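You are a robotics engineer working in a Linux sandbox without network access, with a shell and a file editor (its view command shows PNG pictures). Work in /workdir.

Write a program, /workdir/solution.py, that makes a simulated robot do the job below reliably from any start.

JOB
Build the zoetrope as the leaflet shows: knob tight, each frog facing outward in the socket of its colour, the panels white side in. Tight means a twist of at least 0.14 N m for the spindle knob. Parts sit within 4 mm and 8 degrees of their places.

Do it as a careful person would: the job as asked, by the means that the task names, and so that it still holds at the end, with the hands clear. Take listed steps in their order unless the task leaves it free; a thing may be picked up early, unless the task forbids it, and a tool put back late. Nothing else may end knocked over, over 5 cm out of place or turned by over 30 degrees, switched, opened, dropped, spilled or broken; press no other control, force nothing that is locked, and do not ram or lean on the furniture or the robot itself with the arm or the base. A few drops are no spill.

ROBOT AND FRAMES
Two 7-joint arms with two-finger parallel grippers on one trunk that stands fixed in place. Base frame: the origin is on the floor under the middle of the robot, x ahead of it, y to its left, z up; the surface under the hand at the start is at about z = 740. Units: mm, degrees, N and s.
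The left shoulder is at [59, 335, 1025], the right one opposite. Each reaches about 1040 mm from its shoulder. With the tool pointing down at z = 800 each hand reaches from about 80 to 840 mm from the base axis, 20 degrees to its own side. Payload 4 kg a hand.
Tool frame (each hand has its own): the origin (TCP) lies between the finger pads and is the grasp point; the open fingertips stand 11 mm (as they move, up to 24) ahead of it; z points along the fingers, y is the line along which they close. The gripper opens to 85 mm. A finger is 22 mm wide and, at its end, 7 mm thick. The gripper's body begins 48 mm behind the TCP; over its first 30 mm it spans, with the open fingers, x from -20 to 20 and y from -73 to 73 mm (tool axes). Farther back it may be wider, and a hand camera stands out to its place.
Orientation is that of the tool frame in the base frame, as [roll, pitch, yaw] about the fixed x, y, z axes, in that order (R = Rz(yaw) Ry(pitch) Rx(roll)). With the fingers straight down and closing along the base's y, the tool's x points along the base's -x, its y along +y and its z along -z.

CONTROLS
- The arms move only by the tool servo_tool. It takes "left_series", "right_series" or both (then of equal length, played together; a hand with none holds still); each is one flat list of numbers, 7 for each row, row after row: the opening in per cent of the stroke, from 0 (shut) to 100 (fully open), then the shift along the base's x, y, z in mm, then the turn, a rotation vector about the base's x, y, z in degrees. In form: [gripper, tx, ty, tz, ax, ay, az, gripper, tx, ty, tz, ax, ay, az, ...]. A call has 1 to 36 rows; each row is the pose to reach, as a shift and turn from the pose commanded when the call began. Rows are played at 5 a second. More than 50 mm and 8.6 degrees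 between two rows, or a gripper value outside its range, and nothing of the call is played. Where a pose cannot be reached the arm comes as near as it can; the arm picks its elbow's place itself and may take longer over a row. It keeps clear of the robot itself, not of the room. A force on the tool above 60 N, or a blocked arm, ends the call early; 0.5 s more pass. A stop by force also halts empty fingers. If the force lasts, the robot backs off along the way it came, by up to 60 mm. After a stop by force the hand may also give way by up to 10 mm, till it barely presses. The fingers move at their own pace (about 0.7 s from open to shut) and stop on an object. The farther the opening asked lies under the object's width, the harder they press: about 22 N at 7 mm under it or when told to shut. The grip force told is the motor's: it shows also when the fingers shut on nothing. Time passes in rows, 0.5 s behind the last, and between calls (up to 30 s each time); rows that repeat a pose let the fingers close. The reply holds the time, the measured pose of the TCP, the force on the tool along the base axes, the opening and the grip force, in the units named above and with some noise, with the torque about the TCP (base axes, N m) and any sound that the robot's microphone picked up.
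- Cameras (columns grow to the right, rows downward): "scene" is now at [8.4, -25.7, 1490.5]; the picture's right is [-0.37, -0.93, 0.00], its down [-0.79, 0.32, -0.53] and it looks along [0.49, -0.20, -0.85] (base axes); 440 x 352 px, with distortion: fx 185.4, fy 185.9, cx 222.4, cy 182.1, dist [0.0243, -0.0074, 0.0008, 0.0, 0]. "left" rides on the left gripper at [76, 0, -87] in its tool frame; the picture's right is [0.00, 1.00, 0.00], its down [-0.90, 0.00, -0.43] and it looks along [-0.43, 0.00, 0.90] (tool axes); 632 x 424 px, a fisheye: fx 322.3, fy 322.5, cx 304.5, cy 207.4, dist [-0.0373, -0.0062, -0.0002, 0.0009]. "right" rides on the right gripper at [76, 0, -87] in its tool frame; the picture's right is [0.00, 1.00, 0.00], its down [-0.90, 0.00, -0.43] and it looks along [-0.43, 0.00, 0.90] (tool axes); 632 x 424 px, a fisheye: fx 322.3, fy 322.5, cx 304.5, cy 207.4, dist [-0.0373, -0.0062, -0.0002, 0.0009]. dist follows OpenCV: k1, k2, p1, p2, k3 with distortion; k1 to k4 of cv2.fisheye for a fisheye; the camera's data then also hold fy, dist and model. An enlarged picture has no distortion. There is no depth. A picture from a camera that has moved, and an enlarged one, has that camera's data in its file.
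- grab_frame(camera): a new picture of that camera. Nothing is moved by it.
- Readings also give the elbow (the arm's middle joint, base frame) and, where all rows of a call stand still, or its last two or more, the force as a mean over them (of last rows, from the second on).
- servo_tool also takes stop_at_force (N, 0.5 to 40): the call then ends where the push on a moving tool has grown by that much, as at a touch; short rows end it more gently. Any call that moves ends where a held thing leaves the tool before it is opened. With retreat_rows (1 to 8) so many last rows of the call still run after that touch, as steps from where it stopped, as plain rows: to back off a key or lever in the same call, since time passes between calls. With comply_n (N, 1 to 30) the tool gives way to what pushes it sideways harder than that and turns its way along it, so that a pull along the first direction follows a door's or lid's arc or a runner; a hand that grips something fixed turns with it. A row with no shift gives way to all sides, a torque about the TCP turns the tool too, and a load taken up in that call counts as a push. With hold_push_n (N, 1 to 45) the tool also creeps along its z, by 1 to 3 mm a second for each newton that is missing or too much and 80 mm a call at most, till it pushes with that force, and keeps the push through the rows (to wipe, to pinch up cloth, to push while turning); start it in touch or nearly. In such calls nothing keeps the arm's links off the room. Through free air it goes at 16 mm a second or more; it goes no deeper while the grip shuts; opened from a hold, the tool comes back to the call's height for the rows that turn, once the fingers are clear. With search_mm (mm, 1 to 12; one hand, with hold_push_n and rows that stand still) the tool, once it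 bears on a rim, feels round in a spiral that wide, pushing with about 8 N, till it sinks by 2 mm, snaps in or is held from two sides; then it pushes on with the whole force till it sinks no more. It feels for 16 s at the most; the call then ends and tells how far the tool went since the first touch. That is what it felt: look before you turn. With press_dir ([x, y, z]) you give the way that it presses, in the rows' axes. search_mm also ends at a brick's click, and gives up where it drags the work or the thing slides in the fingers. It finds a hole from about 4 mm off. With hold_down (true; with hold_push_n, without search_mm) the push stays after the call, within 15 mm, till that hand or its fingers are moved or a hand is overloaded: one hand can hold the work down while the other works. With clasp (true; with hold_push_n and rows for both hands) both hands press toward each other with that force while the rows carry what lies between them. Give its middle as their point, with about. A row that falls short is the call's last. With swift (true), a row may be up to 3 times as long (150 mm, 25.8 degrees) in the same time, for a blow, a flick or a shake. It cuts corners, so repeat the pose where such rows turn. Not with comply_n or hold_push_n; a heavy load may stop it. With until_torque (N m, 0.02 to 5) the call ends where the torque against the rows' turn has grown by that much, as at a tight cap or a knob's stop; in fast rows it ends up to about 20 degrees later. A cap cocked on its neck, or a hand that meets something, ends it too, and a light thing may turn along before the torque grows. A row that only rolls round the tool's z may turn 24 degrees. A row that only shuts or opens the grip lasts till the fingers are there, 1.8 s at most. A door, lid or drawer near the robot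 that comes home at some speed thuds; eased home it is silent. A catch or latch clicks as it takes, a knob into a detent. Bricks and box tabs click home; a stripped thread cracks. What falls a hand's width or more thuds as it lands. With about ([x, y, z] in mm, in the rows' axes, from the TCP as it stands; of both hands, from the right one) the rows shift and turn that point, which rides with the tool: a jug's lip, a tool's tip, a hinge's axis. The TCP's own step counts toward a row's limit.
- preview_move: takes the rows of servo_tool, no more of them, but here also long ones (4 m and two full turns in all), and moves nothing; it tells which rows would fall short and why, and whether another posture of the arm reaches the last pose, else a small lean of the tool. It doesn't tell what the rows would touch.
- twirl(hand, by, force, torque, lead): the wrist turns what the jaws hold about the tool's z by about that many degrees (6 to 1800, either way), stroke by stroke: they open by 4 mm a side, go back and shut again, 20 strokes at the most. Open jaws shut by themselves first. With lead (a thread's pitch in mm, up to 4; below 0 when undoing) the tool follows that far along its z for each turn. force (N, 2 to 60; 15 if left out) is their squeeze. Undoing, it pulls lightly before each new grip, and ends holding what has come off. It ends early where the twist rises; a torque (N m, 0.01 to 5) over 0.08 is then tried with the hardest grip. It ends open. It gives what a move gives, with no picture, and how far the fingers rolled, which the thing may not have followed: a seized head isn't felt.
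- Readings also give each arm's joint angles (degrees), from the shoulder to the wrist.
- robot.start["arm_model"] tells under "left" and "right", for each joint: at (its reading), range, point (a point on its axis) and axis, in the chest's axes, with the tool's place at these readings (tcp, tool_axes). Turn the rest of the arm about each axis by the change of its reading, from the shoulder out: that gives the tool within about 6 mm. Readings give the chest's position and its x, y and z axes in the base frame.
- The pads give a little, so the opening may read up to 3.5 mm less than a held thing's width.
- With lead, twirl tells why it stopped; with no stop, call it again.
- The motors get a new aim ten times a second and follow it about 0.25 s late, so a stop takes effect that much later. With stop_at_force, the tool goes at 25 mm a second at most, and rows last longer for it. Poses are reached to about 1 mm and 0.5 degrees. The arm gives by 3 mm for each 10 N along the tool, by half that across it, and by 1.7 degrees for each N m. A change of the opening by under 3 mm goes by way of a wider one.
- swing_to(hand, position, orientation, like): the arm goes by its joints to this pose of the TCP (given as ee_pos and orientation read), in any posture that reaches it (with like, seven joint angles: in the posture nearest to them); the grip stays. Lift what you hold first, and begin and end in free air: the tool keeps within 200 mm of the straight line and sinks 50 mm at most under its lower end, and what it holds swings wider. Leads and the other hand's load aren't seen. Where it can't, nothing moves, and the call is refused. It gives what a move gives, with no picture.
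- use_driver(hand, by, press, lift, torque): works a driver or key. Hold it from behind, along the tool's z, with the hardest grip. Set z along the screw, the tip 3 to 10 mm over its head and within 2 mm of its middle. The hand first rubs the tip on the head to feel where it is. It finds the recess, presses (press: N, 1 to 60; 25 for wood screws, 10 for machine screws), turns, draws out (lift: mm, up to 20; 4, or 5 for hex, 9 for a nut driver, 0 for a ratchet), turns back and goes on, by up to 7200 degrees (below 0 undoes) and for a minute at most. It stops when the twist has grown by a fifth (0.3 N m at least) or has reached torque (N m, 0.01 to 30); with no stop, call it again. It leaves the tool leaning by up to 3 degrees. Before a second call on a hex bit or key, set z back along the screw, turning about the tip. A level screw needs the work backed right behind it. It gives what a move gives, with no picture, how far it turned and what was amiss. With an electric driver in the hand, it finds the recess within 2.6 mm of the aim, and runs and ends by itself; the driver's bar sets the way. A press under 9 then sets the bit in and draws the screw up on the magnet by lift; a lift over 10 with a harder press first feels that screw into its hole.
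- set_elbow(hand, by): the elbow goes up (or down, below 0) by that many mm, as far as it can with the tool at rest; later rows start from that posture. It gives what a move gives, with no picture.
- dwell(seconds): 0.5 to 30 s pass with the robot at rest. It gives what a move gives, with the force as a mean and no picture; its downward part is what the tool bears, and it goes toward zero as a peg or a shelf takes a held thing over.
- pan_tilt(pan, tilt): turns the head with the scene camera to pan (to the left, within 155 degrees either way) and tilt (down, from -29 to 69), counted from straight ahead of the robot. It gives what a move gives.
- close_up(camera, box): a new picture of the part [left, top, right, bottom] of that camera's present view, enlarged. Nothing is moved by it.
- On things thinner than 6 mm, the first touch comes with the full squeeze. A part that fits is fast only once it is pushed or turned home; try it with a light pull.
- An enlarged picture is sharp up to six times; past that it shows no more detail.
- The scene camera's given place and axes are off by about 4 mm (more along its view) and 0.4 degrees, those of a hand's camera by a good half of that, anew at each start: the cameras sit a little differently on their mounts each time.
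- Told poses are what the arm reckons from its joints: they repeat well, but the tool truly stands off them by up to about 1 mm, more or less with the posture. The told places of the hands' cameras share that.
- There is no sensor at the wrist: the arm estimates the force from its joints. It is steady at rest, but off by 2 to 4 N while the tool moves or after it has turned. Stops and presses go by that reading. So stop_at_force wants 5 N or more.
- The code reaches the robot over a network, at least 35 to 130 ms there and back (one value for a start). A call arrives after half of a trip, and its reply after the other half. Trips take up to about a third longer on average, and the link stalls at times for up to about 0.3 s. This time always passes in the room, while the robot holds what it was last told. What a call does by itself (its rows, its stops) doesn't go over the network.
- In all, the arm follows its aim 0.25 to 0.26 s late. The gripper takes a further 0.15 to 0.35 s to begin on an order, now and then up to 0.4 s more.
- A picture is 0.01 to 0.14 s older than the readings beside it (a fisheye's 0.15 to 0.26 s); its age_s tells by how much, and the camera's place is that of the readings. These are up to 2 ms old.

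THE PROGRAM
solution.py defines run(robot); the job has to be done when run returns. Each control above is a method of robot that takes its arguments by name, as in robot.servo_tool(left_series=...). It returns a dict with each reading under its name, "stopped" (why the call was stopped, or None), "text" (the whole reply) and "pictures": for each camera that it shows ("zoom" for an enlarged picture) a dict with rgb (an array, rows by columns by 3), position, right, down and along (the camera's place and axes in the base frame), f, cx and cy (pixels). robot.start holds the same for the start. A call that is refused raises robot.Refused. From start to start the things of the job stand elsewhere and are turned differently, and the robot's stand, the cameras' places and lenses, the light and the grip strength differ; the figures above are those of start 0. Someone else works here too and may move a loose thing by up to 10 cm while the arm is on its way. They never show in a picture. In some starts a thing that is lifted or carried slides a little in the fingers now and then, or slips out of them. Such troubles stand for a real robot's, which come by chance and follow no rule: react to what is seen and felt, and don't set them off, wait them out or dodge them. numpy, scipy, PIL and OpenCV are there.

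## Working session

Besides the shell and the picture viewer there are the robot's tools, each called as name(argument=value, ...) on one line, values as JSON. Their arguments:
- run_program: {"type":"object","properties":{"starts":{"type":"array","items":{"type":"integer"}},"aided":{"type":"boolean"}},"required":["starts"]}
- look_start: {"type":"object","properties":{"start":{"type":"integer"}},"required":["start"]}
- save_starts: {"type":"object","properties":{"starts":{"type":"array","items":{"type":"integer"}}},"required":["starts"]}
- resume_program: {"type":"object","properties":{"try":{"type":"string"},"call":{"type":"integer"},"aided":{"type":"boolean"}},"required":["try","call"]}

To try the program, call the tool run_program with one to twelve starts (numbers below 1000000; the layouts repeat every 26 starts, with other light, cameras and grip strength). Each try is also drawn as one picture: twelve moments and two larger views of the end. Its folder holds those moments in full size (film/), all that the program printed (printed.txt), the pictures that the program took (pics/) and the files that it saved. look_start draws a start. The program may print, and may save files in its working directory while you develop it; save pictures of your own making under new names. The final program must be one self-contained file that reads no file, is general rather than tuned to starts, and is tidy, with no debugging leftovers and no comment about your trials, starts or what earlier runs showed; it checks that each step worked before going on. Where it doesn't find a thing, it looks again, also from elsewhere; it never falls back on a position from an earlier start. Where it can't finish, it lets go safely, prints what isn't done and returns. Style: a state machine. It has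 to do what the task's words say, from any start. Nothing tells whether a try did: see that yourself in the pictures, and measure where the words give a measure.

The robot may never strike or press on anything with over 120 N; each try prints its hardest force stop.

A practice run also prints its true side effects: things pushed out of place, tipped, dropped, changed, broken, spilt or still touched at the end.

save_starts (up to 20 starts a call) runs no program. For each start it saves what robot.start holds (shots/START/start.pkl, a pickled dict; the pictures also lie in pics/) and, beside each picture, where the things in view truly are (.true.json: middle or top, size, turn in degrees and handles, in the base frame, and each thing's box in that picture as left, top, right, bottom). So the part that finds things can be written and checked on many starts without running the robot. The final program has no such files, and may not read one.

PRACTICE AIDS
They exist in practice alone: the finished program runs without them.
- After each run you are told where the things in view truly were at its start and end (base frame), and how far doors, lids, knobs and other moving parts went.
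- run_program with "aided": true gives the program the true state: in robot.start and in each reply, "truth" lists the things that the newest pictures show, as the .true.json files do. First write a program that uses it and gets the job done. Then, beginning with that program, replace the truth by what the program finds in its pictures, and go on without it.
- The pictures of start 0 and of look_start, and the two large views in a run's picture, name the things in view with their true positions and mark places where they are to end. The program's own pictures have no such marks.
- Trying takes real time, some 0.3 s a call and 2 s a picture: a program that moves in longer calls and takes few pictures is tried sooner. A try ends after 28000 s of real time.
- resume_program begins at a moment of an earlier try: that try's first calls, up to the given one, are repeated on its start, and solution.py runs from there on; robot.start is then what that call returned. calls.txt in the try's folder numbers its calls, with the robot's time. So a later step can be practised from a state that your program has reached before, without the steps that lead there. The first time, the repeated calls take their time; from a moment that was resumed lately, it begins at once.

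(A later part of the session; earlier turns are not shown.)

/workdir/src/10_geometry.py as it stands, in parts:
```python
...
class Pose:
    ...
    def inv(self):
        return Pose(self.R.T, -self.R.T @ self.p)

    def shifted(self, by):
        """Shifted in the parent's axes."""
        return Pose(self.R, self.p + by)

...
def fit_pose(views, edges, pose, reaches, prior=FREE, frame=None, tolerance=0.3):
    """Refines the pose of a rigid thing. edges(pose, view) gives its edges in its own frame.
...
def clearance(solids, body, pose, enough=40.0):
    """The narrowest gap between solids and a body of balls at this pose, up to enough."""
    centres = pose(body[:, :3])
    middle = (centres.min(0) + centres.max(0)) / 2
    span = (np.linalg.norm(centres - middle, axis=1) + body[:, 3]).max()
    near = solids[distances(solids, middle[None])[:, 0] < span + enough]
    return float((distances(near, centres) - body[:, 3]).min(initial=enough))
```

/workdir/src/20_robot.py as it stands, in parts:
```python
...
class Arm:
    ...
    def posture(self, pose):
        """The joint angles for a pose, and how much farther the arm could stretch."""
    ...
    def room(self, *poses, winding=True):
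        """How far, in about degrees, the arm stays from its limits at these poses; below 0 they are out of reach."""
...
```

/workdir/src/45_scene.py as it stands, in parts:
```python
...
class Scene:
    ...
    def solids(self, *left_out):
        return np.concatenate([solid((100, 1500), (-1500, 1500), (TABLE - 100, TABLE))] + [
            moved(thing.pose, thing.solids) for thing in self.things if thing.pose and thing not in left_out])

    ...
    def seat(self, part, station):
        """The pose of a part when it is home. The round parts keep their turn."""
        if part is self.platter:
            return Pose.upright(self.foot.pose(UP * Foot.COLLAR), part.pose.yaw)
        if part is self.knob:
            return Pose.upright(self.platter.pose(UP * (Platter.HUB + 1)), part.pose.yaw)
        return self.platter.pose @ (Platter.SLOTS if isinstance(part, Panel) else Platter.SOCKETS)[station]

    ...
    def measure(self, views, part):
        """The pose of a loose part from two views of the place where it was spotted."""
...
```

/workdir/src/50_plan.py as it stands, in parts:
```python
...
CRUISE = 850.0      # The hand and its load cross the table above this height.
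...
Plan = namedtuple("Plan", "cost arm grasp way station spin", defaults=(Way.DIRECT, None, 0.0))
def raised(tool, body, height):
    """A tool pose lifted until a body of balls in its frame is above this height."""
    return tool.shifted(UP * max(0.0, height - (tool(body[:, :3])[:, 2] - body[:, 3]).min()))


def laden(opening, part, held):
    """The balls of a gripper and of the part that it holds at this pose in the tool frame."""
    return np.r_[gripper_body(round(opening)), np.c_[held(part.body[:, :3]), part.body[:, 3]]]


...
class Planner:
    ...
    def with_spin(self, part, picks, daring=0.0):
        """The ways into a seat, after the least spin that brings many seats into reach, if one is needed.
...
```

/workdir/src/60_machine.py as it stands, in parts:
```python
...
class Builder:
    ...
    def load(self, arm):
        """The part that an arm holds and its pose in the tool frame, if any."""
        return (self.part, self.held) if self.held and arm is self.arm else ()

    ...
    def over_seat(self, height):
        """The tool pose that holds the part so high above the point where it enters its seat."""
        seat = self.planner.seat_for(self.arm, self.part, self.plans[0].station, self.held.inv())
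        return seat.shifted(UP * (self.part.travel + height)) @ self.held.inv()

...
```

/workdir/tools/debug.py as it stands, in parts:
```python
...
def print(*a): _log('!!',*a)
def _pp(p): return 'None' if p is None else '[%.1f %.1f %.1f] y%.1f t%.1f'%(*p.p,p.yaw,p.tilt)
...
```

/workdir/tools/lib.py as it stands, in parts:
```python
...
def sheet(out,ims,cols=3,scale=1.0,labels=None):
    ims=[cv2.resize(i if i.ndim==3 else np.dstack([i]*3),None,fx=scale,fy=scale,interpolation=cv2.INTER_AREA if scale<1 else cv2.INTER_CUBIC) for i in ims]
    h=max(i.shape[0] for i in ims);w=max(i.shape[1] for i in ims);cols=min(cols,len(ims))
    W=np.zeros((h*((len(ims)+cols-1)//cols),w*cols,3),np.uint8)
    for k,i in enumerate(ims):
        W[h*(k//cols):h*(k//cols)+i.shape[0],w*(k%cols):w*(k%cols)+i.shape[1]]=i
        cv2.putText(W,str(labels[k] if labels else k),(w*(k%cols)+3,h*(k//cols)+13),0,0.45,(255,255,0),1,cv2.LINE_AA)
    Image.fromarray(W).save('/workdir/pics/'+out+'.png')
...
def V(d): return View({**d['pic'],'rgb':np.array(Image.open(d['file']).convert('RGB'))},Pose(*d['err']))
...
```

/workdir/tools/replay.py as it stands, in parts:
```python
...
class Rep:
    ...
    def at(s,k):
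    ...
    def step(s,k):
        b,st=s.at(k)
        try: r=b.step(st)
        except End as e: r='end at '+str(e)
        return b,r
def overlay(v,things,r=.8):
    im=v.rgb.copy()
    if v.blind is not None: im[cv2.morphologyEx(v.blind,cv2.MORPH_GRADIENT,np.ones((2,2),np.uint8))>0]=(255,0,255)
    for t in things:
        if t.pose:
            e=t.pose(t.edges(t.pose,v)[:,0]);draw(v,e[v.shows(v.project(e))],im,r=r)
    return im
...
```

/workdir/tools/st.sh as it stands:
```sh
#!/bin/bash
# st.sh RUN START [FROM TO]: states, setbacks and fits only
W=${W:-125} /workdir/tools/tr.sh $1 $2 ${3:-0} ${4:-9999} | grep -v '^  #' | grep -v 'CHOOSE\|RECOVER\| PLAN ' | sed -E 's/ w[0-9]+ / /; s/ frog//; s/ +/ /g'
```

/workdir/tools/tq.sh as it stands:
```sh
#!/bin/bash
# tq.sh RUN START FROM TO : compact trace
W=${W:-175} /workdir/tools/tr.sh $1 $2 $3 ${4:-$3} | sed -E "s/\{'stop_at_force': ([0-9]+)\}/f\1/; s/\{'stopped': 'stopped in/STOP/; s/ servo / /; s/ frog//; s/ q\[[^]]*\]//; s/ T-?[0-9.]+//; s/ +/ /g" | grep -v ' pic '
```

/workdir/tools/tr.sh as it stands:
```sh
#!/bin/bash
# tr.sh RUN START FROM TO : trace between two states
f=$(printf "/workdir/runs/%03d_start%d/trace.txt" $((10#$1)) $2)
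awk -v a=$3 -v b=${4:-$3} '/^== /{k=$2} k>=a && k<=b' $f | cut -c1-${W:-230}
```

```bash
cd /workdir/tools; cat > h2.py <<'P'
import pickle,numpy as np
np.set_printoptions(precision=2,suppress=True,linewidth=200)
D=pickle.load(open('/tmp/h1.pkl','rb'))
def pick(c,w,margin,stop):
    sc=c[:,2]+w*(c[:,3]-0.6);b=None
    for i in range(len(c)):
        if b is None or sc[i]>sc[b]+margin: b=i
        if sc[b]>stop: break
    return b
print('share of first', np.percentile([c[0,3] for *_,c in D],[2,10,50,90]),np.percentile([c[0,2] for *_,c in D],[2,10,50,90]))
for w in (0,.2,.4,.7,1.):
  for margin,stop in((.03,.92),(.06,.92),(.03,2)):
    e=np.array([c[pick(c,w,margin,stop),4:] for *_,c in D]);print(w,margin,stop,'z>2.5:',(abs(e[:,2])>2.5).sum(),'x>1.8',(abs(e[:,0])>1.8).sum(),'tilt>2.5',(abs(e[:,3])>2.5).sum(),e.std(0))
n=0
for key,k,name,part,c in D:
    a,b=pick(c,0,.03,.92),pick(c,.4,.03,.92)
    if max(abs(c[a,6]),abs(c[b,6]),abs(c[b,7]))>2.5 and n<30: n+=1;print(key,k,name,part,c[a],c[b] if a!=b else '')
P
python3 h2.py
```

```text
share of first [0.34 0.59 0.9  0.97] [0.75 0.83 0.92 0.99]
0 0.03 0.92 z>2.5: 34 x>1.8 11 tilt>2.5 17 [0.76 0.46 2.29 2.59]
0 0.06 0.92 z>2.5: 28 x>1.8 10 tilt>2.5 14 [0.67 0.45 2.11 2.53]
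0 0.03 2 z>2.5: 34 x>1.8 11 tilt>2.5 17 [0.76 0.46 2.29 2.59]
0.2 0.03 0.92 z>2.5: 18 x>1.8 10 tilt>2.5 15 [0.67 0.45 1.66 2.52]
0.2 0.06 0.92 z>2.5: 20 x>1.8 10 tilt>2.5 14 [0.67 0.45 1.75 2.53]
0.2 0.03 2 z>2.5: 18 x>1.8 10 tilt>2.5 15 [0.67 0.45 1.66 2.52]
0.4 0.03 0.92 z>2.5: 13 x>1.8 10 tilt>2.5 15 [0.65 0.45 1.35 2.49]
0.4 0.06 0.92 z>2.5: 13 x>1.8 10 tilt>2.5 15 [0.64 0.45 1.33 2.54]
0.4 0.03 2 z>2.5: 13 x>1.8 9 tilt>2.5 17 [0.63 0.45 1.33 2.53]
0.7 0.03 0.92 z>2.5: 12 x>1.8 10 tilt>2.5 16 [0.64 0.45 1.33 2.44]
0.7 0.06 0.92 z>2.5: 13 x>1.8 10 tilt>2.5 15 [0.65 0.45 1.35 2.49]
0.7 0.03 2 z>2.5: 12 x>1.8 11 tilt>2.5 21 [0.62 0.45 1.31 2.55]
1.0 0.03 0.92 z>2.5: 13 x>1.8 10 tilt>2.5 16 [0.65 0.45 1.33 2.42]
1.0 0.06 0.92 z>2.5: 13 x>1.8 10 tilt>2.5 16 [0.65 0.45 1.35 2.52]
1.0 0.03 2 z>2.5: 12 x>1.8 12 tilt>2.5 22 [0.62 0.45 1.28 2.48]
(22, 20) 36 INSERT yellow frog [-5.    0.    0.95  0.32 -0.5   0.11 -6.01  0.14] [ 0.    0.    0.91  1.   -0.81  0.18 -0.76  0.93]
(22, 20) 36 INSERT yellow frog [ 0.    0.    0.95  0.41 -0.72 -0.01 -5.57 -1.65] [ 5.    0.    0.92  0.97 -1.05 -0.08 -0.38 -0.62]
(22, 20) 36 INSERT yellow frog [ 0.    0.    0.93  0.35 -0.71  0.72 -5.57 -0.58] [ 5.    0.    0.89  0.95 -0.92  0.28 -0.38 -0.66]
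(22, 20) 36 INSERT yellow frog [ 0.    0.    0.94  0.34 -0.82  0.58 -5.62 -0.88] [ 5.    0.    0.89  0.92 -1.06  0.23 -0.63 -0.18]
(22, 20) 36 INSERT yellow frog [ 0.    0.    0.94  0.33  0.16  0.06 -5.82 -0.77] [ 5.    0.    0.89  0.97 -0.25 -0.35 -0.81  0.17]
(22, 20) 39 INSERT yellow frog [-5.    0.    0.96  0.27 -0.04 -0.17 -5.52 -0.05] [ 0.    0.    0.9   0.94 -0.49 -0.09 -0.88 -0.53]
(22, 20) 39 INSERT yellow frog [ 0.    0.    0.95  0.34 -0.24 -0.03 -6.05 -1.47] [ 5.    0.    0.89  0.97 -0.79  0.07 -0.56 -0.61]
(22, 20) 39 INSERT yellow frog [ 0.    0.    0.91  0.26 -0.81 -0.03 -6.67 -1.9 ] [ 5.    0.    0.87  0.89 -0.85 -0.02 -1.1  -1.76]
(22, 20) 39 INSERT yellow frog [ 0.    0.    0.95  0.38  0.39  0.26 -6.51 -0.12] [ 5.    0.    0.88  0.81  0.05 -0.04 -1.1  -0.73]
(22, 20) 39 INSERT yellow frog [ 0.    0.    0.94  0.37  0.02 -0.3  -6.1  -0.34] [ 5.    0.    0.85  0.84 -0.37 -0.64 -1.2  -0.26]
(22, 20) 42 INSERT yellow frog [-5.    0.    0.93  0.4  -0.66 -0.23 -6.26 -0.92] [ 0.    0.    0.86  0.95 -0.82 -0.24 -1.02 -0.43]
(22, 20) 42 INSERT yellow frog [ 0.    0.    0.96  0.31  0.35 -0.74 -6.28 -0.06] [ 5.    0.    0.87  0.89 -0.12 -0.68 -0.84 -0.22]
(22, 20) 42 INSERT yellow frog [ 0.    0.    0.92  0.46 -0.88 -0.07 -6.34 -3.47] [ 5.    0.    0.84  0.86 -0.91 -0.01 -1.57 -3.36]
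(22, 20) 42 INSERT yellow frog [ 0.    0.    0.93  0.41 -0.03 -0.56 -5.81 -0.21] [ 5.    0.    0.87  0.86 -0.33 -0.62 -1.04 -0.59]
(22, 20) 42 INSERT yellow frog [ 0.    0.    0.92  0.5   0.11 -0.21 -4.97 -0.75] [ 5.    0.    0.84  0.86 -0.11 -0.31 -1.5  -0.39]
(22, 20) 57 INSERT blue frog [-5.    0.    0.95  0.41 -0.24  0.73 -5.48  0.08] [ 0.    0.    0.9   0.9  -0.42  0.57 -0.29  0.34]
(22, 20) 57 INSERT blue frog [ 0.    0.    0.95  0.44  0.17  0.36 -4.89 -0.8 ] [ 5.    0.    0.9   0.91 -0.05  0.33  0.16 -0.75]
(22, 20) 78 INSERT yellow frog [-5.    6.    0.94  0.49  0.77  0.24 -5.26  4.12] [ 0.    0.    0.9   0.87 -1.08  0.36 -0.37 -1.19]
(22, 24) 67 INSERT orange frog [ 0.    0.    0.89  0.64  0.52  0.04  3.81 -9.44] 
(22, 24) 67 INSERT orange frog [ 0.    0.    0.89  0.56  0.35 -0.12  3.23 -8.29] [ 0.    6.    0.9   0.66  1.21 -0.1   4.08 -3.74]
(22, 24) 67 INSERT orange frog [ 0.    0.    0.92  0.57  0.11 -0.31  3.79 -9.6 ] 
(22, 24) 67 INSERT orange frog [ 0.    0.    0.9   0.65  0.84  0.06  3.96 -9.68] 
(22, 24) 67 INSERT orange frog [  0.     0.     0.89   0.61   0.23  -0.27   3.96 -10.36] 
(22, 24) 70 INSERT orange frog [ 0.    0.    0.89  0.62 -0.6  -0.03  4.12 -8.68] 
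(22, 24) 70 INSERT orange frog [  0.     0.     0.87   0.61  -0.02   0.34   4.22 -10.56] 
(22, 24) 70 INSERT orange frog [  0.     0.     0.88   0.59  -0.34  -0.48   4.37 -11.97] 
(22, 24) 70 INSERT orange frog [  0.     0.     0.89   0.68  -0.01  -0.5    4.46 -10.78] 
(22, 24) 70 INSERT orange frog [  0.     0.     0.89   0.73   0.37   0.     4.67 -12.32] 
(22, 24) 73 INSERT orange frog [ 0.    0.    0.9   0.62 -0.94 -0.69  5.14 -9.27] 
(22, 12) 29 INSERT orange frog [-5.    0.    0.78  0.35 -1.17  0.97 -4.27 -0.94] [ 0.    0.    0.73  0.85 -1.31  0.44 -0.43 -0.52]
```

```bash
cd /workdir; W=170 tools/st.sh 22 5 98 104;  W=170 tools/st.sh 22 5 150 190 | grep -A3 'panel 1' | head -50; W=170 tools/st.sh 22 4 33 58 | grep -A2 orange | head -40
```

```text
== 98 CARRY panel 1 right t1200.9 [322.6 158.0 751.1] y0.2 t1.5 m0.89 
!! carry: the right arm stopped in row 16 (right hand): the held thing left the tool; the commanded pose is now the measured one
== 100 SEARCH panel 1 right t1206.6 None m0.00 
== 102 LOCATE panel 2 left t1216.9 [360.2 159.0 751.0] y-0.1 t0.0 m0.00 
 refit m0.93 d[-0.4 -0.1 0.2] r[-0.2 -0.4 0.3] tip [ 0.3 -0.5 0.2]
== 104 PICK panel 2 left t1226.9 [360.4 158.5 751.2] y0.2 t0.5 m0.93 c0.5 st0 spin0.0
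 refit m0.94 d[-1.7 -0.2 -0. ] r[-0.2 -0.2 -0.2] tip [-2.1 0.1 -0. ]
== 154 LOCATE panel 1 right t1556.5 [442.6 28.5 772.1] y2.0 t99.8 m0.91 
 refit m0.93 d[ 3.2 -0.6 -1.2] r[-0.6 0. -0.5] tip [ 3.3 -1.2 -1.4]
== 156 PICK panel 1 right t1561.3 [445.9 27.2 771.2] y-1.9 t99.7 m0.93 c40.6 stNone spin0.0
 refit m0.98 d[-0.4 -0.5 0.1] r[-0. -0. -0.1] tip [-0.4 -0.6 0.1]
!! pick: the fingers shut to 2 mm, which is not the panel 1
== 159 LOCATE panel 1 right t1581.6 [445.4 27.7 771.0] y-2.0 t99.6 m0.93 
 refit m0.43 d[ 0.8 -4.7 2.2] r[ -8. -10.2 -3.6] tip [-2.3 -7. 15.8]
!! locate: the panel 1 is not where it was
== 162 LOCATE panel 1 right t1588.5 [284.2 124.9 853.7] y2.1 t129.6 m0.86 
 refit m0.21 d[ 1.4 -0.4 -0.9] r[ 1.4 -1.5 1.6] tip [0. 0. 0.8]
!! locate: the panel 1 is not where it was
== 164 SEARCH panel 1 right t1595.1 None m0.06 
== 166 LOCATE panel 1 left t1600.4 [450.5 14.1 756.4] y-96.9 t87.7 m0.98 
 refit m0.98 d[-0.5 -1. 0.7] r[-0.8 -2.7 -0.1] tip [-0.5 -1.1 4.9]
!! plan: there is no way to take the panel 1
== 170 LOCATE panel 1 left t1615.1 [450.0 12.9 761.2] y-83.5 t90.3 m0.98 
 refit m0.97 d[-0. 0. 0.1] r[ 0.2 0.3 -0. ] tip [-0. 0. -0.4]
!! plan: there is no way to take the panel 1
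== 174 LOCATE panel 1 left t1621.4 [450.0 13.0 760.7] y-84.7 t90.1 m0.97 
 refit m0.96 d[0.4 0.3 0.3] r[-0. -0.1 0. ] tip [0.4 0.4 0.5]
!! plan: there is no way to take the panel 1
== 178 LOCATE panel 1 left t1627.8 [450.3 13.3 760.8] y-84.3 t90.2 m0.96 
 refit m0.97 d[-0.6 -0.3 0.2] r[ 0. 0. -0.] tip [-0.6 -0.3 0.1]
!! plan: there is no way to take the panel 1
== 182 INSPECT left t1634.0 
 refit m1.01 d[-0. -0.4 -0.7] r[ 0.3 -0.2 -0.1] tip [-0.1 -0.6 -0.7]
 refit m1.02 d[ 0.2 -0.2 -0.4] r[-0.1 -0.2 -0.1] tip [ 0. -0.2 -0.4]
--
!! Not done: panel 1.
== 33 CARRY orange left t555.1 [570.5 458.5 740.0] y-154.5 t0.1 m1.01 
!! carry: the left arm stopped in row 16 (left hand): the held thing left the tool; the commanded pose is now the measured one
== 35 SEARCH orange left t560.8 None m0.00 
== 37 LOCATE purple left t585.5 [371.7 125.5 740.0] y109.5 t0.0 m0.91 
== 39 PICK purple left t591.0 [369.1 125.0 740.0] y109.0 t0.0 m0.99 c0.5 st6 spin0.0
--
== 51 LOCATE orange left t678.2 [576.3 421.0 740.0] y-171.3 t0.0 m1.02 
== 53 SPIN orange left t685.7 [576.1 420.8 740.0] y-170.5 t0.0 m0.97 c19.8 st1 spin-90.0
 platter [576.5 -27.9 772.1] y-3.2 t0.0 d [0.5 0. 0.3] 0.0
 platter [576.4 -27.8 771.6] y-92.6 t0.0 d [-0.1 0.1 -0.5] 0.6
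== 55 PICK orange left t708.0 [576.1 420.8 740.0] y-170.5 t0.0 m0.97 c11.8 st1 spin0.0
 refit m1.01 d[-0.5 -0.3 -0.1] r[ 0.2 -0. 0.4] tip [-0.5 -0.4 -0.1]
== 56 CARRY orange left t730.8 [575.7 420.2 740.1] y-170.8 t0.2 m0.97 
 platter [575.3 -27.6 771.9] y-92.8 t0.0 d [-1.1 0.2 0.3] -0.1
 refit m0.96 d[0.1 1.3 0.2] r[-2. 3.5 0.4] tip [2.2 2.5 0.1]
--
== 57 INSERT orange left t747.3 [620.3 -75.5 801.7] y-48.1 t0.8 m0.97 c0.0 st1 spin0.0
 refit m0.98 d[ 0. -0.5 -0. ] r[-0.2 -0.2 -0. ] tip [-0.1 -0.4 -0. ]
== 58 RELEASE orange left t753.8 [621.2 -76.3 778.2] y-48.0 t0.2 m0.97 
 platter [576.1 -27.2 771.9] y-93.7 t0.0 d [-0. 0.6 0. ] -1.0
 refit m1.02 d[-0.1 -0.4 -0.2] r[ 0.2 0.2 -2.1] tip [ 0. -0.5 -0.2]
```

```bash
cd /workdir/tools; W=200 ./tq.sh 22 5 156 157; python3 replay.py 22 5 154 156 159 170 | tail; python3 - <<'P'
from replay import *
R=Rep(22,5)
for k in (154,159,170):
    n=R.snaps[k][1]
    while R.rec[n][0]!='close_up': n+=1
    print([t for t in R.rec[n][2]['truth'] if 'panel' in t['name'] and t['centre'][2]<800])
print(R.snaps[157][2]['plans'][0])
P
```

```text
== 156 PICK panel 1 right t1561.3 w1876 [445.9 27.2 771.2] y-1.9 t99.7 m0.93 c40.6 stNone spin0.0
 #820 t1565.7 r [385.6,18.7,825.2] [178.1,-9.8,10.2] F[-3.2,-0.2,-1.3] w13.0 
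 #821 t1568.0 r [385.4,18.6,825.0] [178.1,-9.8,10.2] F[-3.1,-0.4,-1.5] w85.3 
 refit m0.98 d[-0.4 -0.5 0.1] r[-0. -0. -0.1] tip [-0.4 -0.6 0.1]
 #823 t1569.4 r [389.0,18.8,810.5] [178.1,-9.8,10.2] F[-2.6,-0.8,-0.4] w85.3 
 #824 t1571.6 r [394.0,19.3,780.9] [177.6,-9.6,10.3] F[-1.8,-0.5,-1.5] w85.3 f8 
 #825 t1572.9 r [394.4,20.1,776.0] [178.1,-9.8,10.2] F[0.0,1.0,0.8] w85.3 f8 
 #826 t1576.0 r [395.0,19.4,787.7] [178.0,-10.2,10.1] F[-2.8,-4.8,25.0] w2.2 
!! pick: the fingers shut to 2 mm, which is not the panel 1
== 157 RECOVER panel 1 right t1576.0 w1886 [445.4 27.7 771.0] y-2.0 t99.6 m0.93 
 #827 t1578.5 r [394.8,19.8,788.0] [178.0,-10.1,10.1] F[2.1,3.8,3.5] w10.8 
 #828 t1580.6 r [385.5,20.2,825.7] [178.2,-9.7,10.1] F[1.4,-0.3,0.2] w10.8 
 #829 t1581.6 r [386.0,19.7,837.1] [178.0,-10.2,10.1] F[0.2,-0.1,1.2] w10.8 
    refit m0.93 d[ 3.2 -0.6 -1.2] r[-0.6  0.  -0.5] tip [ 3.3 -1.2 -1.4]
154 LOCATE -> State.PLAN [445.9 27.2 771.2] y-1.9 t99.7
    refit m0.98 d[-0.4 -0.5  0.1] r[-0.  -0.  -0.1] tip [-0.4 -0.6  0.1]
!! pick: the fingers shut to 11 mm, which is not the panel 1
156 PICK -> State.RECOVER [445.4 27.7 771.0] y-2.0 t99.6
    refit m0.43 d[ 0.8 -4.7  2.2] r[ -8.  -10.2  -3.6] tip [-2.3 -7.  15.8]
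!! locate: the panel 1 is not where it was
159 LOCATE -> State.RECOVER [284.2 124.9 853.7] y2.1 t129.6
    refit m0.97 d[-0.   0.   0.1] r[ 0.2  0.3 -0. ] tip [-0.   0.  -0.4]
170 LOCATE -> State.PLAN [450.0 13.0 760.7] y-84.7 t90.1
[{'name': 'drum panel', 'centre': [398.0, 20.0, 762.0], 'size': [76.0, 4.0, 100.0], 'yaw': -80.0, 'tilt': 81, 'foot_top_z': [751.0, 773.0]}]
[{'name': 'drum panel', 'centre': [401.0, 10.0, 760.0], 'size': [76.0, 4.0, 100.0], 'yaw': -85.0, 'tilt': 90, 'foot_top_z': [751.0, 770.0]}]
[{'name': 'drum panel', 'centre': [401.0, 10.0, 760.0], 'size': [76.0, 4.0, 100.0], 'yaw': -85.0, 'tilt': 90, 'foot_top_z': [751.0, 770.0]}]
(40.6226141064296, 'right', (([[-6.123233995736766e-17, 1.2246467991473532e-16, 1.0], [7.498798913309288e-33, 1.0, -1.2246467991473532e-16], [-1.0, 0.0, -6.123233995736766e-17]], [-13.559645305124217, 1.6605776220493808e-15, 50.0]), 85.0, 76.0, 3.65, 4.5), None, 0.0, 'HANDED')
```

View /workdir/pics/a.png

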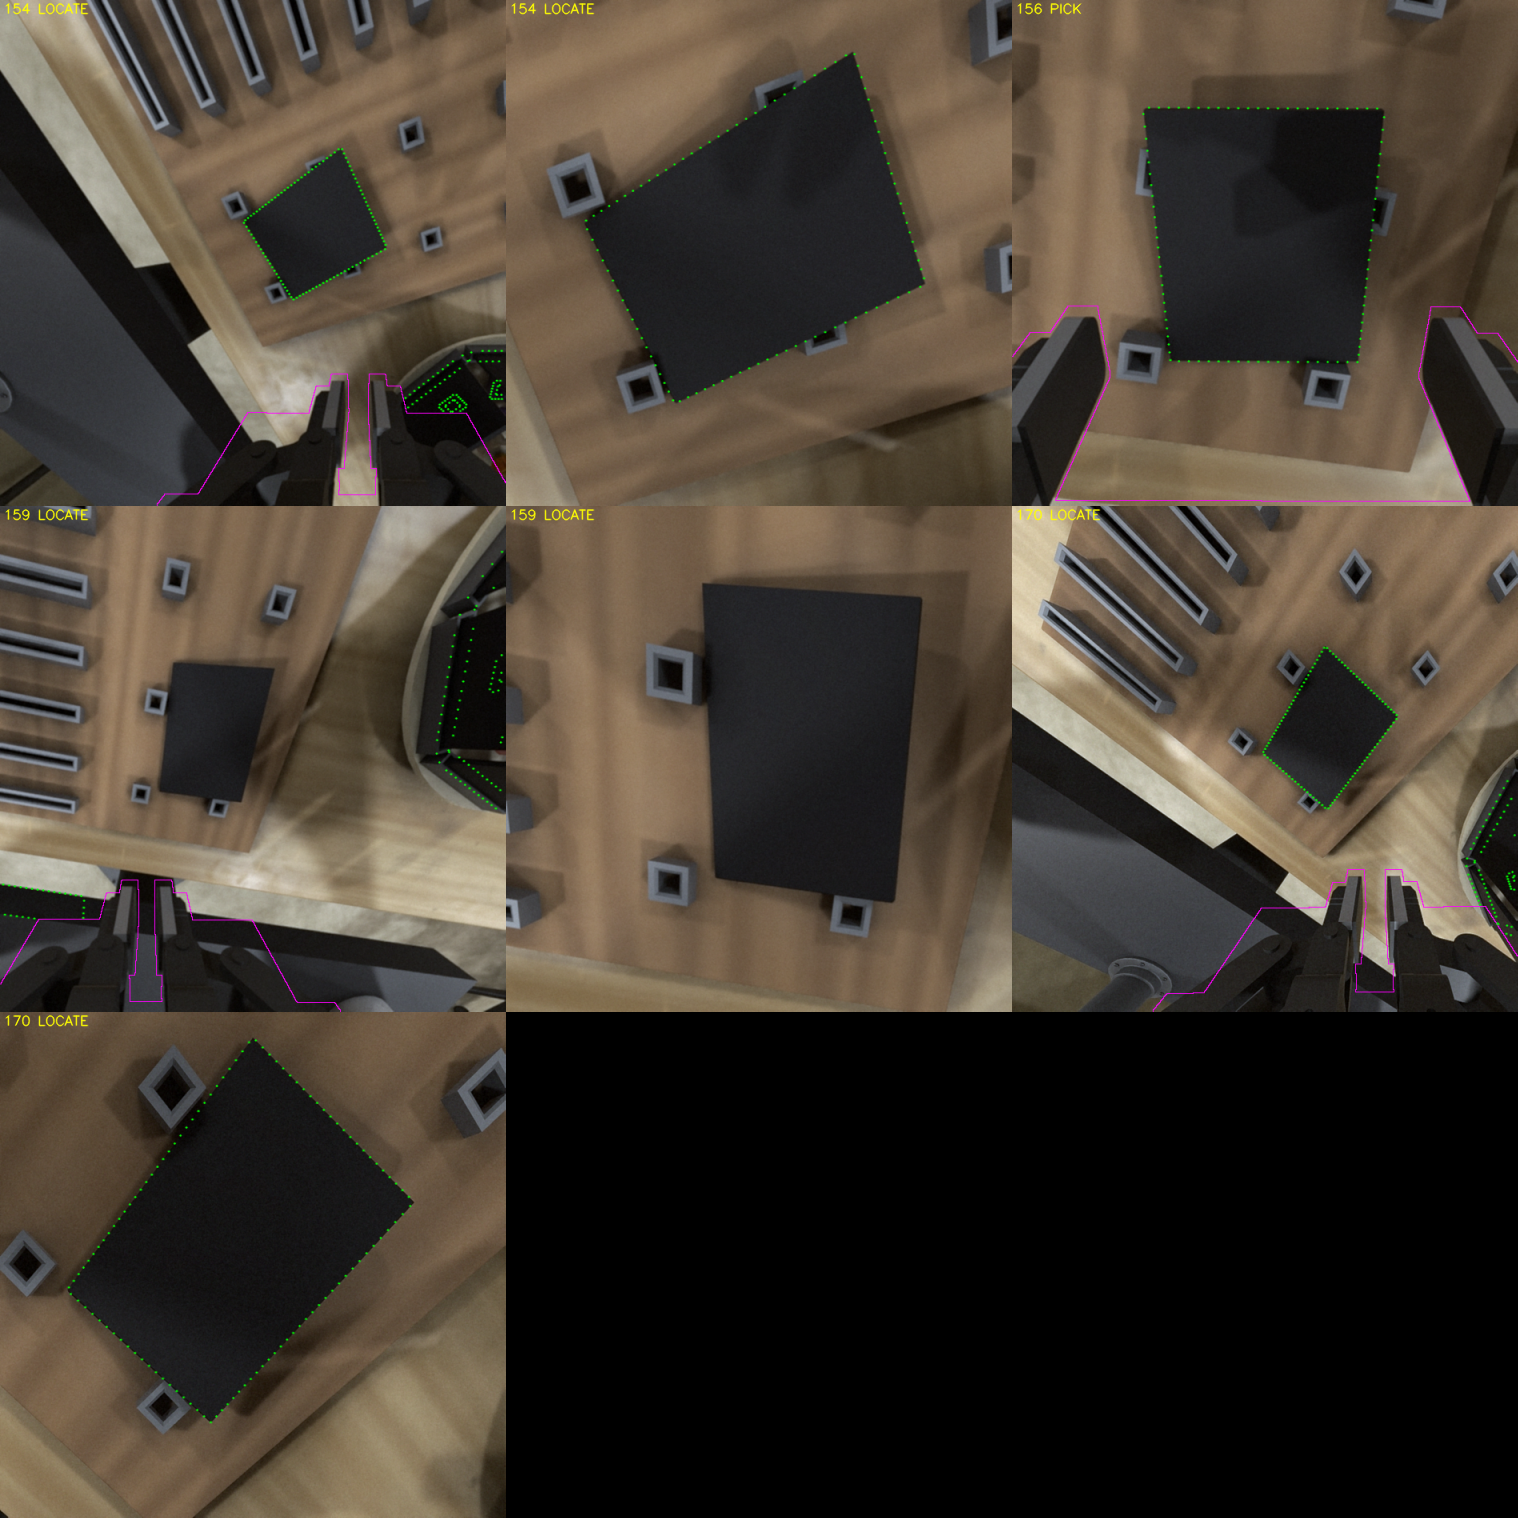

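```bash
cd /workdir/tools; W=200 ./tq.sh 22 16 64 64; W=250 ./tq.sh 22 20 148 150; W=200 ./tr.sh 22 20 148 148 | tail -5; ./st.sh 22 1 3 20 | head -24;  python3 replay.py 22 16 62 64 86 | tail -3; python3 - <<'P'
from replay import *
R=Rep(22,16)
n=R.snaps[64][1]
while R.rec[n][0]!='close_up': n+=1
print([t for t in R.rec[n][2]['truth'] if 'frog' in t['name'] and t['size'][2]<45])
print(R.snaps[65][2]['plans'][0])
P
```

```text
== 64 PICK red left t669.9 w819 [486.2 301.1 760.6] y-111.5 t98.8 m0.92 c30.6 stNone spin0.0
 #327 t679.9 l [493.9,314.9,827.7] [175.7,8.9,44.0] F[-0.3,-1.4,-1.9] w37.2 
 #328 t681.7 l [493.9,314.8,826.6] [175.7,8.9,44.0] F[-0.2,-1.2,-1.9] w22.0 
 refit m0.95 d[-0.3 -1.1 0.1] r[ 0. 0.1 -0.8] tip [-0.3 -0.7 0.1]
 #330 t683.5 l [491.4,312.5,812.6] [176.0,8.5,44.6] F[0.5,-0.5,-1.8] w22.0 
 #331 t685.5 l [490.5,310.1,794.7] [176.1,8.5,45.1] F[-1.7,-0.2,2.3] w22.4 f8 STOP row 7 (left hand): the force on the tool 
!! pick: the fingers met something on the way to the red
== 148 CARRY panel 8 left t1448.0 w1767 [517.5 301.1 751.3] y0.8 t0.2 m0.89 
 #901 t1452.1 l [269.2,549.5,1109.8] [179.9,0.1,45.1] F[0.4,-0.5,-1.3] w4.0 
!! carry: the left arm finds no way
== 149 RECOVER panel 8 left t1452.1 w1770 [517.5 301.1 751.3] y0.8 t0.2 m0.89 
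 #902 t1453.2 l [269.6,549.3,1109.6] [179.8,0.1,45.1] F[0.6,-0.3,-1.3] w4.0 
== 150 CARRY panel 8 left t1453.2 w1771 [517.5 301.1 751.3] y0.8 t0.2 m0.89 
!! carry: the left arm finds no way
== 148 CARRY panel 8 left t1448.0 w1767 [517.5 301.1 751.3] y0.8 t0.2 m0.89 
  #901 t1452.1 servo l [269.2,549.5,1109.8] [179.9,0.1,45.1] F[0.4,-0.5,-1.3] T-0.08 w4.0 q[-22,-2,23,96,0,85,0]  
!! carry: the left arm finds no way
== 3 LOCATE platter right t58.5 [572.3 -410.0 751.0] y177.0 t0.0 m0.00 
 foot [571.3 -93.5 739.8] y0.0 t0.0
!! locate: the platter is not where it was
== 6 LOCATE platter right t94.4 [579.7 -410.0 751.0] y175.5 t0.0 m0.53 
 foot [571.0 -93.3 739.7] y0.0 t0.0
!! locate: the platter is not where it was
== 9 LOCATE platter right t109.5 [580.2 -409.5 751.0] y175.5 t0.0 m0.53 
 foot [570.8 -93.1 740.0] y-0.0 t0.0
!! locate: the platter is not where it was
== 12 LOCATE platter right t125.2 [579.6 -409.8 751.0] y175.5 t0.0 m0.52 
 foot [571.4 -93.4 739.6] y0.0 t0.0
!! locate: the platter is not where it was
== 15 LOCATE platter right t140.3 [580.0 -409.7 751.0] y175.5 t0.0 m0.51 
 foot [571.1 -93.6 739.7] y-0.0 t0.0
!! locate: the platter is not where it was
== 18 LOCATE platter right t155.1 [579.6 -410.1 751.0] y175.5 t0.0 m0.51 
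 foot [570.9 -93.4 739.9] y-0.0 t0.0
== 20 PICK platter right t165.3 [579.2 -412.6 752.7] y177.1 t0.8 m0.52 c0.6 stNone spin0.0
 refit m0.50 d[ 0.9 -0.3 0.4] r[-0.7 -0.3 -0.4] tip [ 0.8 -0.1 0.4]
!! pick: the fingers met something on the way to the red frog
64 PICK -> State.RECOVER [485.5 301.4 760.5] y-110.6 t98.7
86 LOCATE -> State.PLAN [486.6 301.2 760.5] y-111.2 t98.5
[{'name': 'hopping frog', 'centre': [500.0, 316.0, 757.0], 'size': [29.0, 33.0, 43.0], 'yaw': 135.0, 'tilt': 98, 'foot_top_z': [737.0, 777.0]}]
(30.640025695907983, 'left', (([[6.123233995736766e-17, 0.0, 1.0], [0.0, -1.0, 0.0], [1.0, 0.0, -6.123233995736766e-17]], [-17.741250423840043, 0.0, 5.000000000000001]), 22.0, 8.0, 0.0, 4.5), None, 0.0, 'HANDED')
```

View /workdir/pics/a.png

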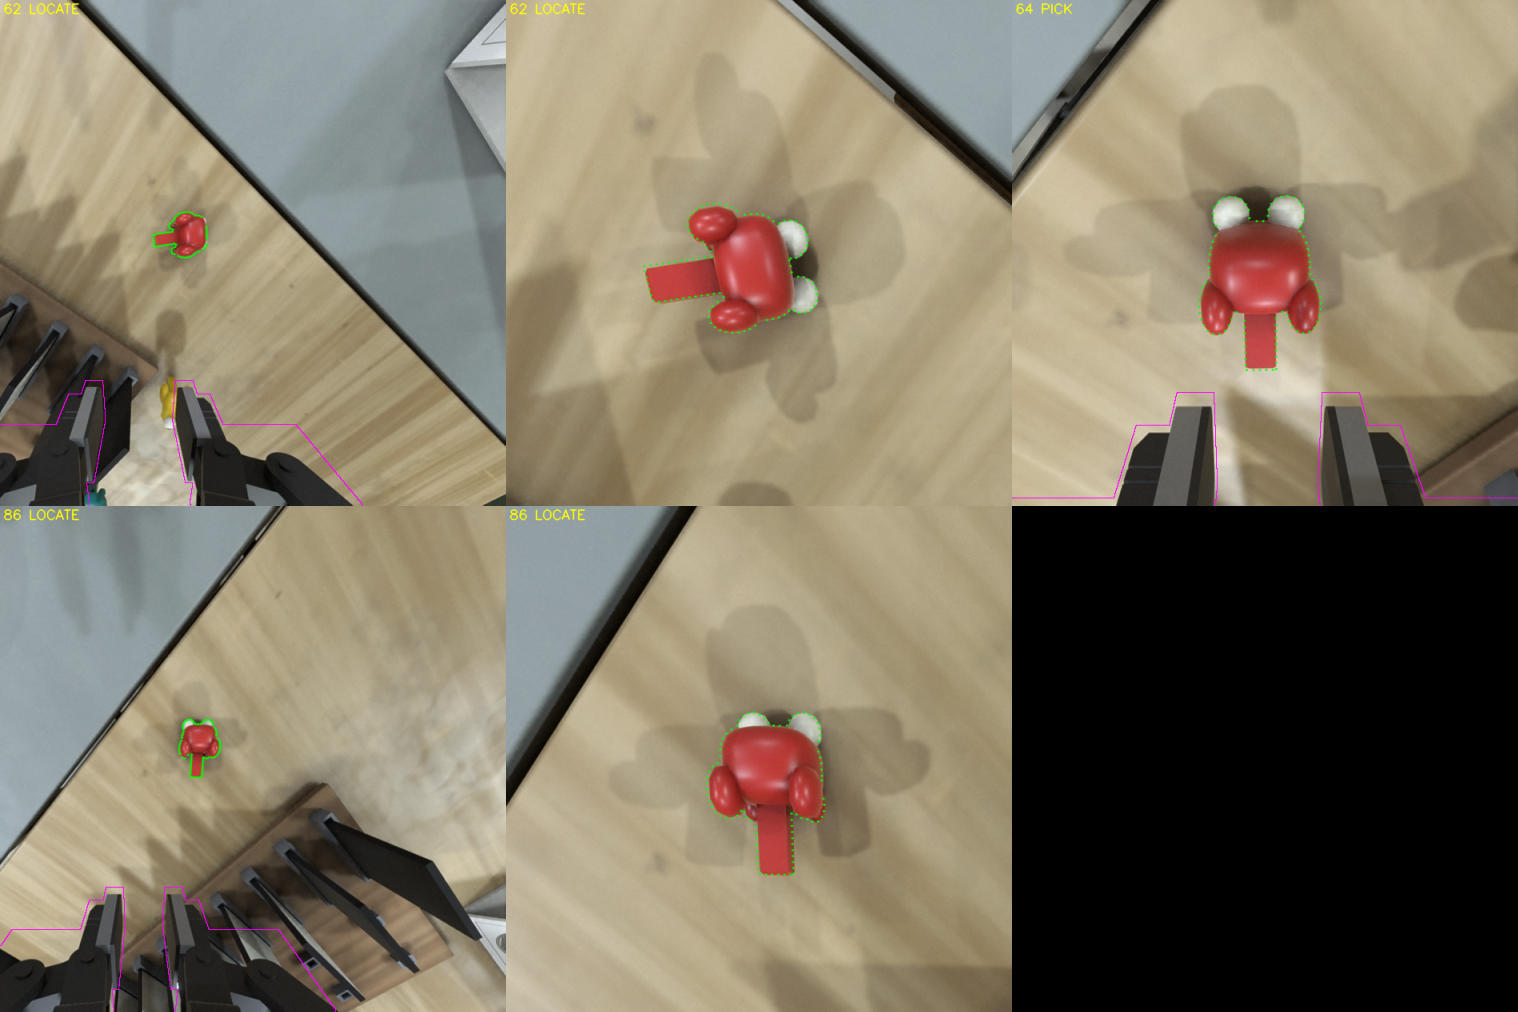

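```bash
cd /workdir/tools; python3 replay.py 22 1 6 20 | tail -3; python3 - <<'P'
from replay import *
from replay import _pp
R=Rep(22,20);b,st=R.at(148)
arm,part,scene=b.arm,b.part,b.scene
grasp=b.plans[0].grasp._replace(tool=b.held.inv())
plans=b.planner.with_spin(part,[Plan(0,arm,grasp)],2.0);print([(round(p.cost,1),p.station,p.spin) for p in plans])
b.plans=plans;seat=scene.seat(part,plans[0].station)
g=b.over_seat(CRUISE-seat.p[2]-part.travel).shifted(-20*seat.R[:,0]);print(_pp(g),arm.room(g),arm.posture(g),arm.room(b.over_seat(-16)))
body=laden(arm.width,part,b.held);solids=scene.solids(part)
for h in (0,25,50,85):
    l=raised(g,body,CRUISE+h);print(h,arm.room(l),clearance(solids,body,l,15))
P
```

```text
6 LOCATE -> State.RECOVER [580.2 -409.5 751.0] y175.5 t0.0
    refit m0.50 d[ 0.9 -0.3  0.4] r[-0.7 -0.3 -0.4] tip [ 0.8 -0.1  0.4]
20 PICK -> State.CARRY [579.6 -413.3 752.3] y177.4 t0.9
[(0.2, 4, 0.0)]
[470.3 -228.9 953.2] y-159.2 t167.8 7.034660979703915 (array([ 59.1,  60.3,   0. ,  25.7,  12. ,  91.8, 100.8]), 18.06932195940783) 26.524574708733894
0 7.034660979703915 15.0
25 2.8191585834024977 15.0
50 -1.7734904918444272 15.0
85 -8.810164046197087 15.0
```

View /workdir/pics/a.png

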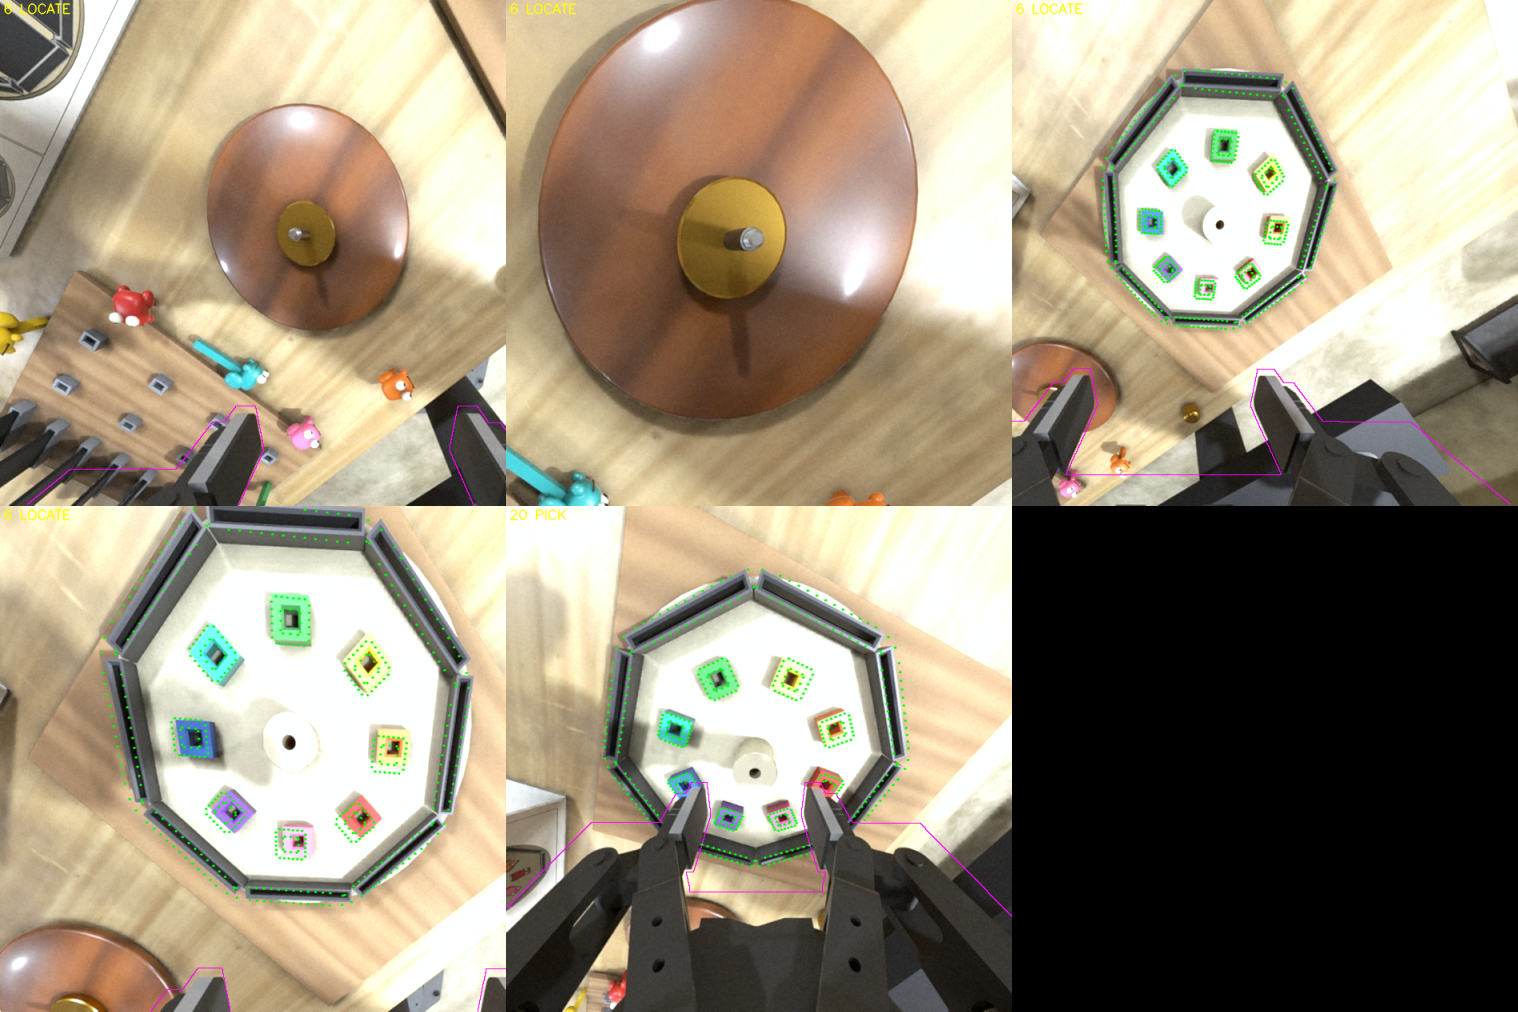

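```bash
cd /workdir/tools; ./st.sh 22 1 0 2; ./st.sh 22 1 20 36 | head -30; python3 - <<'P'
from replay import *
from replay import _pp
R=Rep(22,1);b,r=R.step(6);V=R.views[-2:];p=b.scene.platter
f=b.scene.measure(V,p);print(_pp(f.pose),f.merit);p.pose=f.pose
for tol in (.3,.5,.7,1.): print(tol,[fit_pose(v,p.edges,f.pose,(3,1.5,.8),tolerance=tol).merit for v in (V,V[:1],V[1:])])
for v in V: print(_pp(fit_pose([v],p.edges,f.pose,(3,1.5,.8)).pose))
ims=[overlay(V[1],[p],.6)]
b,r=R.step(20);ims.append(overlay(R.views[-1],[b.scene.platter],.6))
sheet('a',ims,2,1.2,['a','b'])
P
```

```text
== 0 PREPARE right t0 
 mount_error m0.92 [-1.6 1.2 -0.1] y0.2 t0.3
 mount_error m0.96 [-1.2 1.6 -0.1] y0.2 t0.3
 mount_error m0.99 [-0.3 -1.2 5.4] y-0.1 t0.3
 mount_error m0.97 [-0.7 -1.2 5.1] y-0.1 t0.3
== 1 SURVEY right t21.1 
 foot [571.3 -93.3 739.6] y0.0 t0.0
== 20 PICK platter right t165.3 [579.2 -412.6 752.7] y177.1 t0.8 m0.52 c0.6 stNone spin0.0
 refit m0.50 d[ 0.9 -0.3 0.4] r[-0.7 -0.3 -0.4] tip [ 0.8 -0.1 0.4]
== 21 CARRY platter right t181.4 [579.6 -413.3 752.3] y177.4 t0.9 m0.52 
 refit m0.89 d[0.3 0.5 1.5] r[ 0.2 -0.6 -0. ] tip [0.1 0.4 1.5]
 refit m0.90 d[ 0.1 -0.2 0.1] r[-0. -0.1 -0. ] tip [ 0.1 -0.2 0.1]
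== 22 INSERT platter right t190.0 [570.4 -93.9 835.6] y-177.1 t0.2 m0.52 c0.0 stNone spin0.0
== 23 RELEASE platter right t198.3 [571.7 -93.6 771.8] y-177.1 t0.3 m0.52 
 refit m0.87 d[ 0.1 -0.4 0.4] r[ 0.1 -0.2 -0. ] tip [-0. -0.5 0.4]
== 25 LOCATE knob right t202.5 [397.8 -208.8 740.0] y0.0 t0.0 m0.65 
== 27 PICK knob right t206.3 [397.7 -209.7 739.6] y-0.0 t0.0 m0.74 c0.5 stNone spin0.0
 refit m0.81 d[-0.6 -1. -0. ] r[-0. 0. -0.] tip [-0.6 -1. -0. ]
== 28 CARRY knob right t221.5 [398.8 -209.3 739.6] y0.0 t0.0 m0.74 
 platter [571.3 -93.2 771.7] y-177.1 t0.0 d [ 0.4 -0.2 0.2] -0.0
 refit m0.77 d[ 0.1 0.2 -0. ] r[ 0.1 -0.3 -0. ] tip [ 0. 0.2 -0. ]
 platter [571.2 -93.2 771.6] y-177.1 t0.0 d [-0.1 -0.1 -0. ] 0.0
 refit m0.82 d[ 0.1 -0. -0.1] r[0. 0.5 0. ] tip [ 0.3 -0. -0.1]
== 29 INSERT knob right t229.6 [570.7 -93.3 835.9] y35.6 t0.7 m0.74 c0.0 stNone spin0.0
== 30 TIGHTEN knob right t234.1 [571.7 -93.4 818.6] y35.6 t0.4 m0.74 
 refit m0.79 d[ 0.2 -0.4 -0.4] r[ 0. -0.3 -4.7] tip [ 0.1 -0.4 -0.4]
 refit m0.78 d[ 0.2 -0.4 -0.7] r[-0.1 -0.3 -5.1] tip [ 0.1 -0.4 -0.7]
 refit m0.87 d[ 0.2 0.7 -0.5] r[ 0.1 -0.1 -0.8] tip [ 0.1 0.7 -0.5]
 twist 0.28 grip 24.4
== 31 RELEASE knob right t462.3 [571.3 -94.0 813.1] y46.2 t0.1 m0.74 
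 platter [570.4 -93.3 771.5] y-177.2 t0.0 d [-0.8 -0.1 -0.1] -0.1
 refit m0.78 d[0.2 0.2 0.3] r[-0.1 -0.3 -4.8] tip [0.1 0.2 0.3]
== 33 LOCATE red left t464.1 [649.1 64.3 740.0] y121.9 t0.0 m0.84 
== 35 PICK red left t478.1 [648.9 65.3 740.0] y122.4 t0.0 m0.92 c2.4 st0 spin0.0
 refit m1.00 d[-1.4 0.1 0. ] r[-0. -0. 0.1] tip [-1.4 0.1 0. ]
== 36 CARRY red left t498.8 [648.1 66.4 740.0] y122.3 t0.0 m0.92 
 platter [571.5 -95.4 772.4] y-177.1 t0.0 d [ 1. -2.1 0.9] 0.1
!! locate: the platter is not where it was
[579.9 -412.5 738.6] y177.7 t2.9 0.39453125
0.3 [0.4091796875, 0.470703125, 0.3522504892367906]
0.5 [0.4091796875, 0.470703125, 0.4090019569471624]
0.7 [0.466796875, 0.513671875, 0.5166340508806262]
1.0 [0.5927734375, 0.634765625, 0.6536203522504892]
[579.7 -412.9 737.7] y177.8 t3.0
[580.0 -412.3 740.5] y177.7 t1.3
    refit m0.50 d[ 0.9 -0.3  0.4] r[-0.7 -0.3 -0.4] tip [ 0.8 -0.1  0.4]
```

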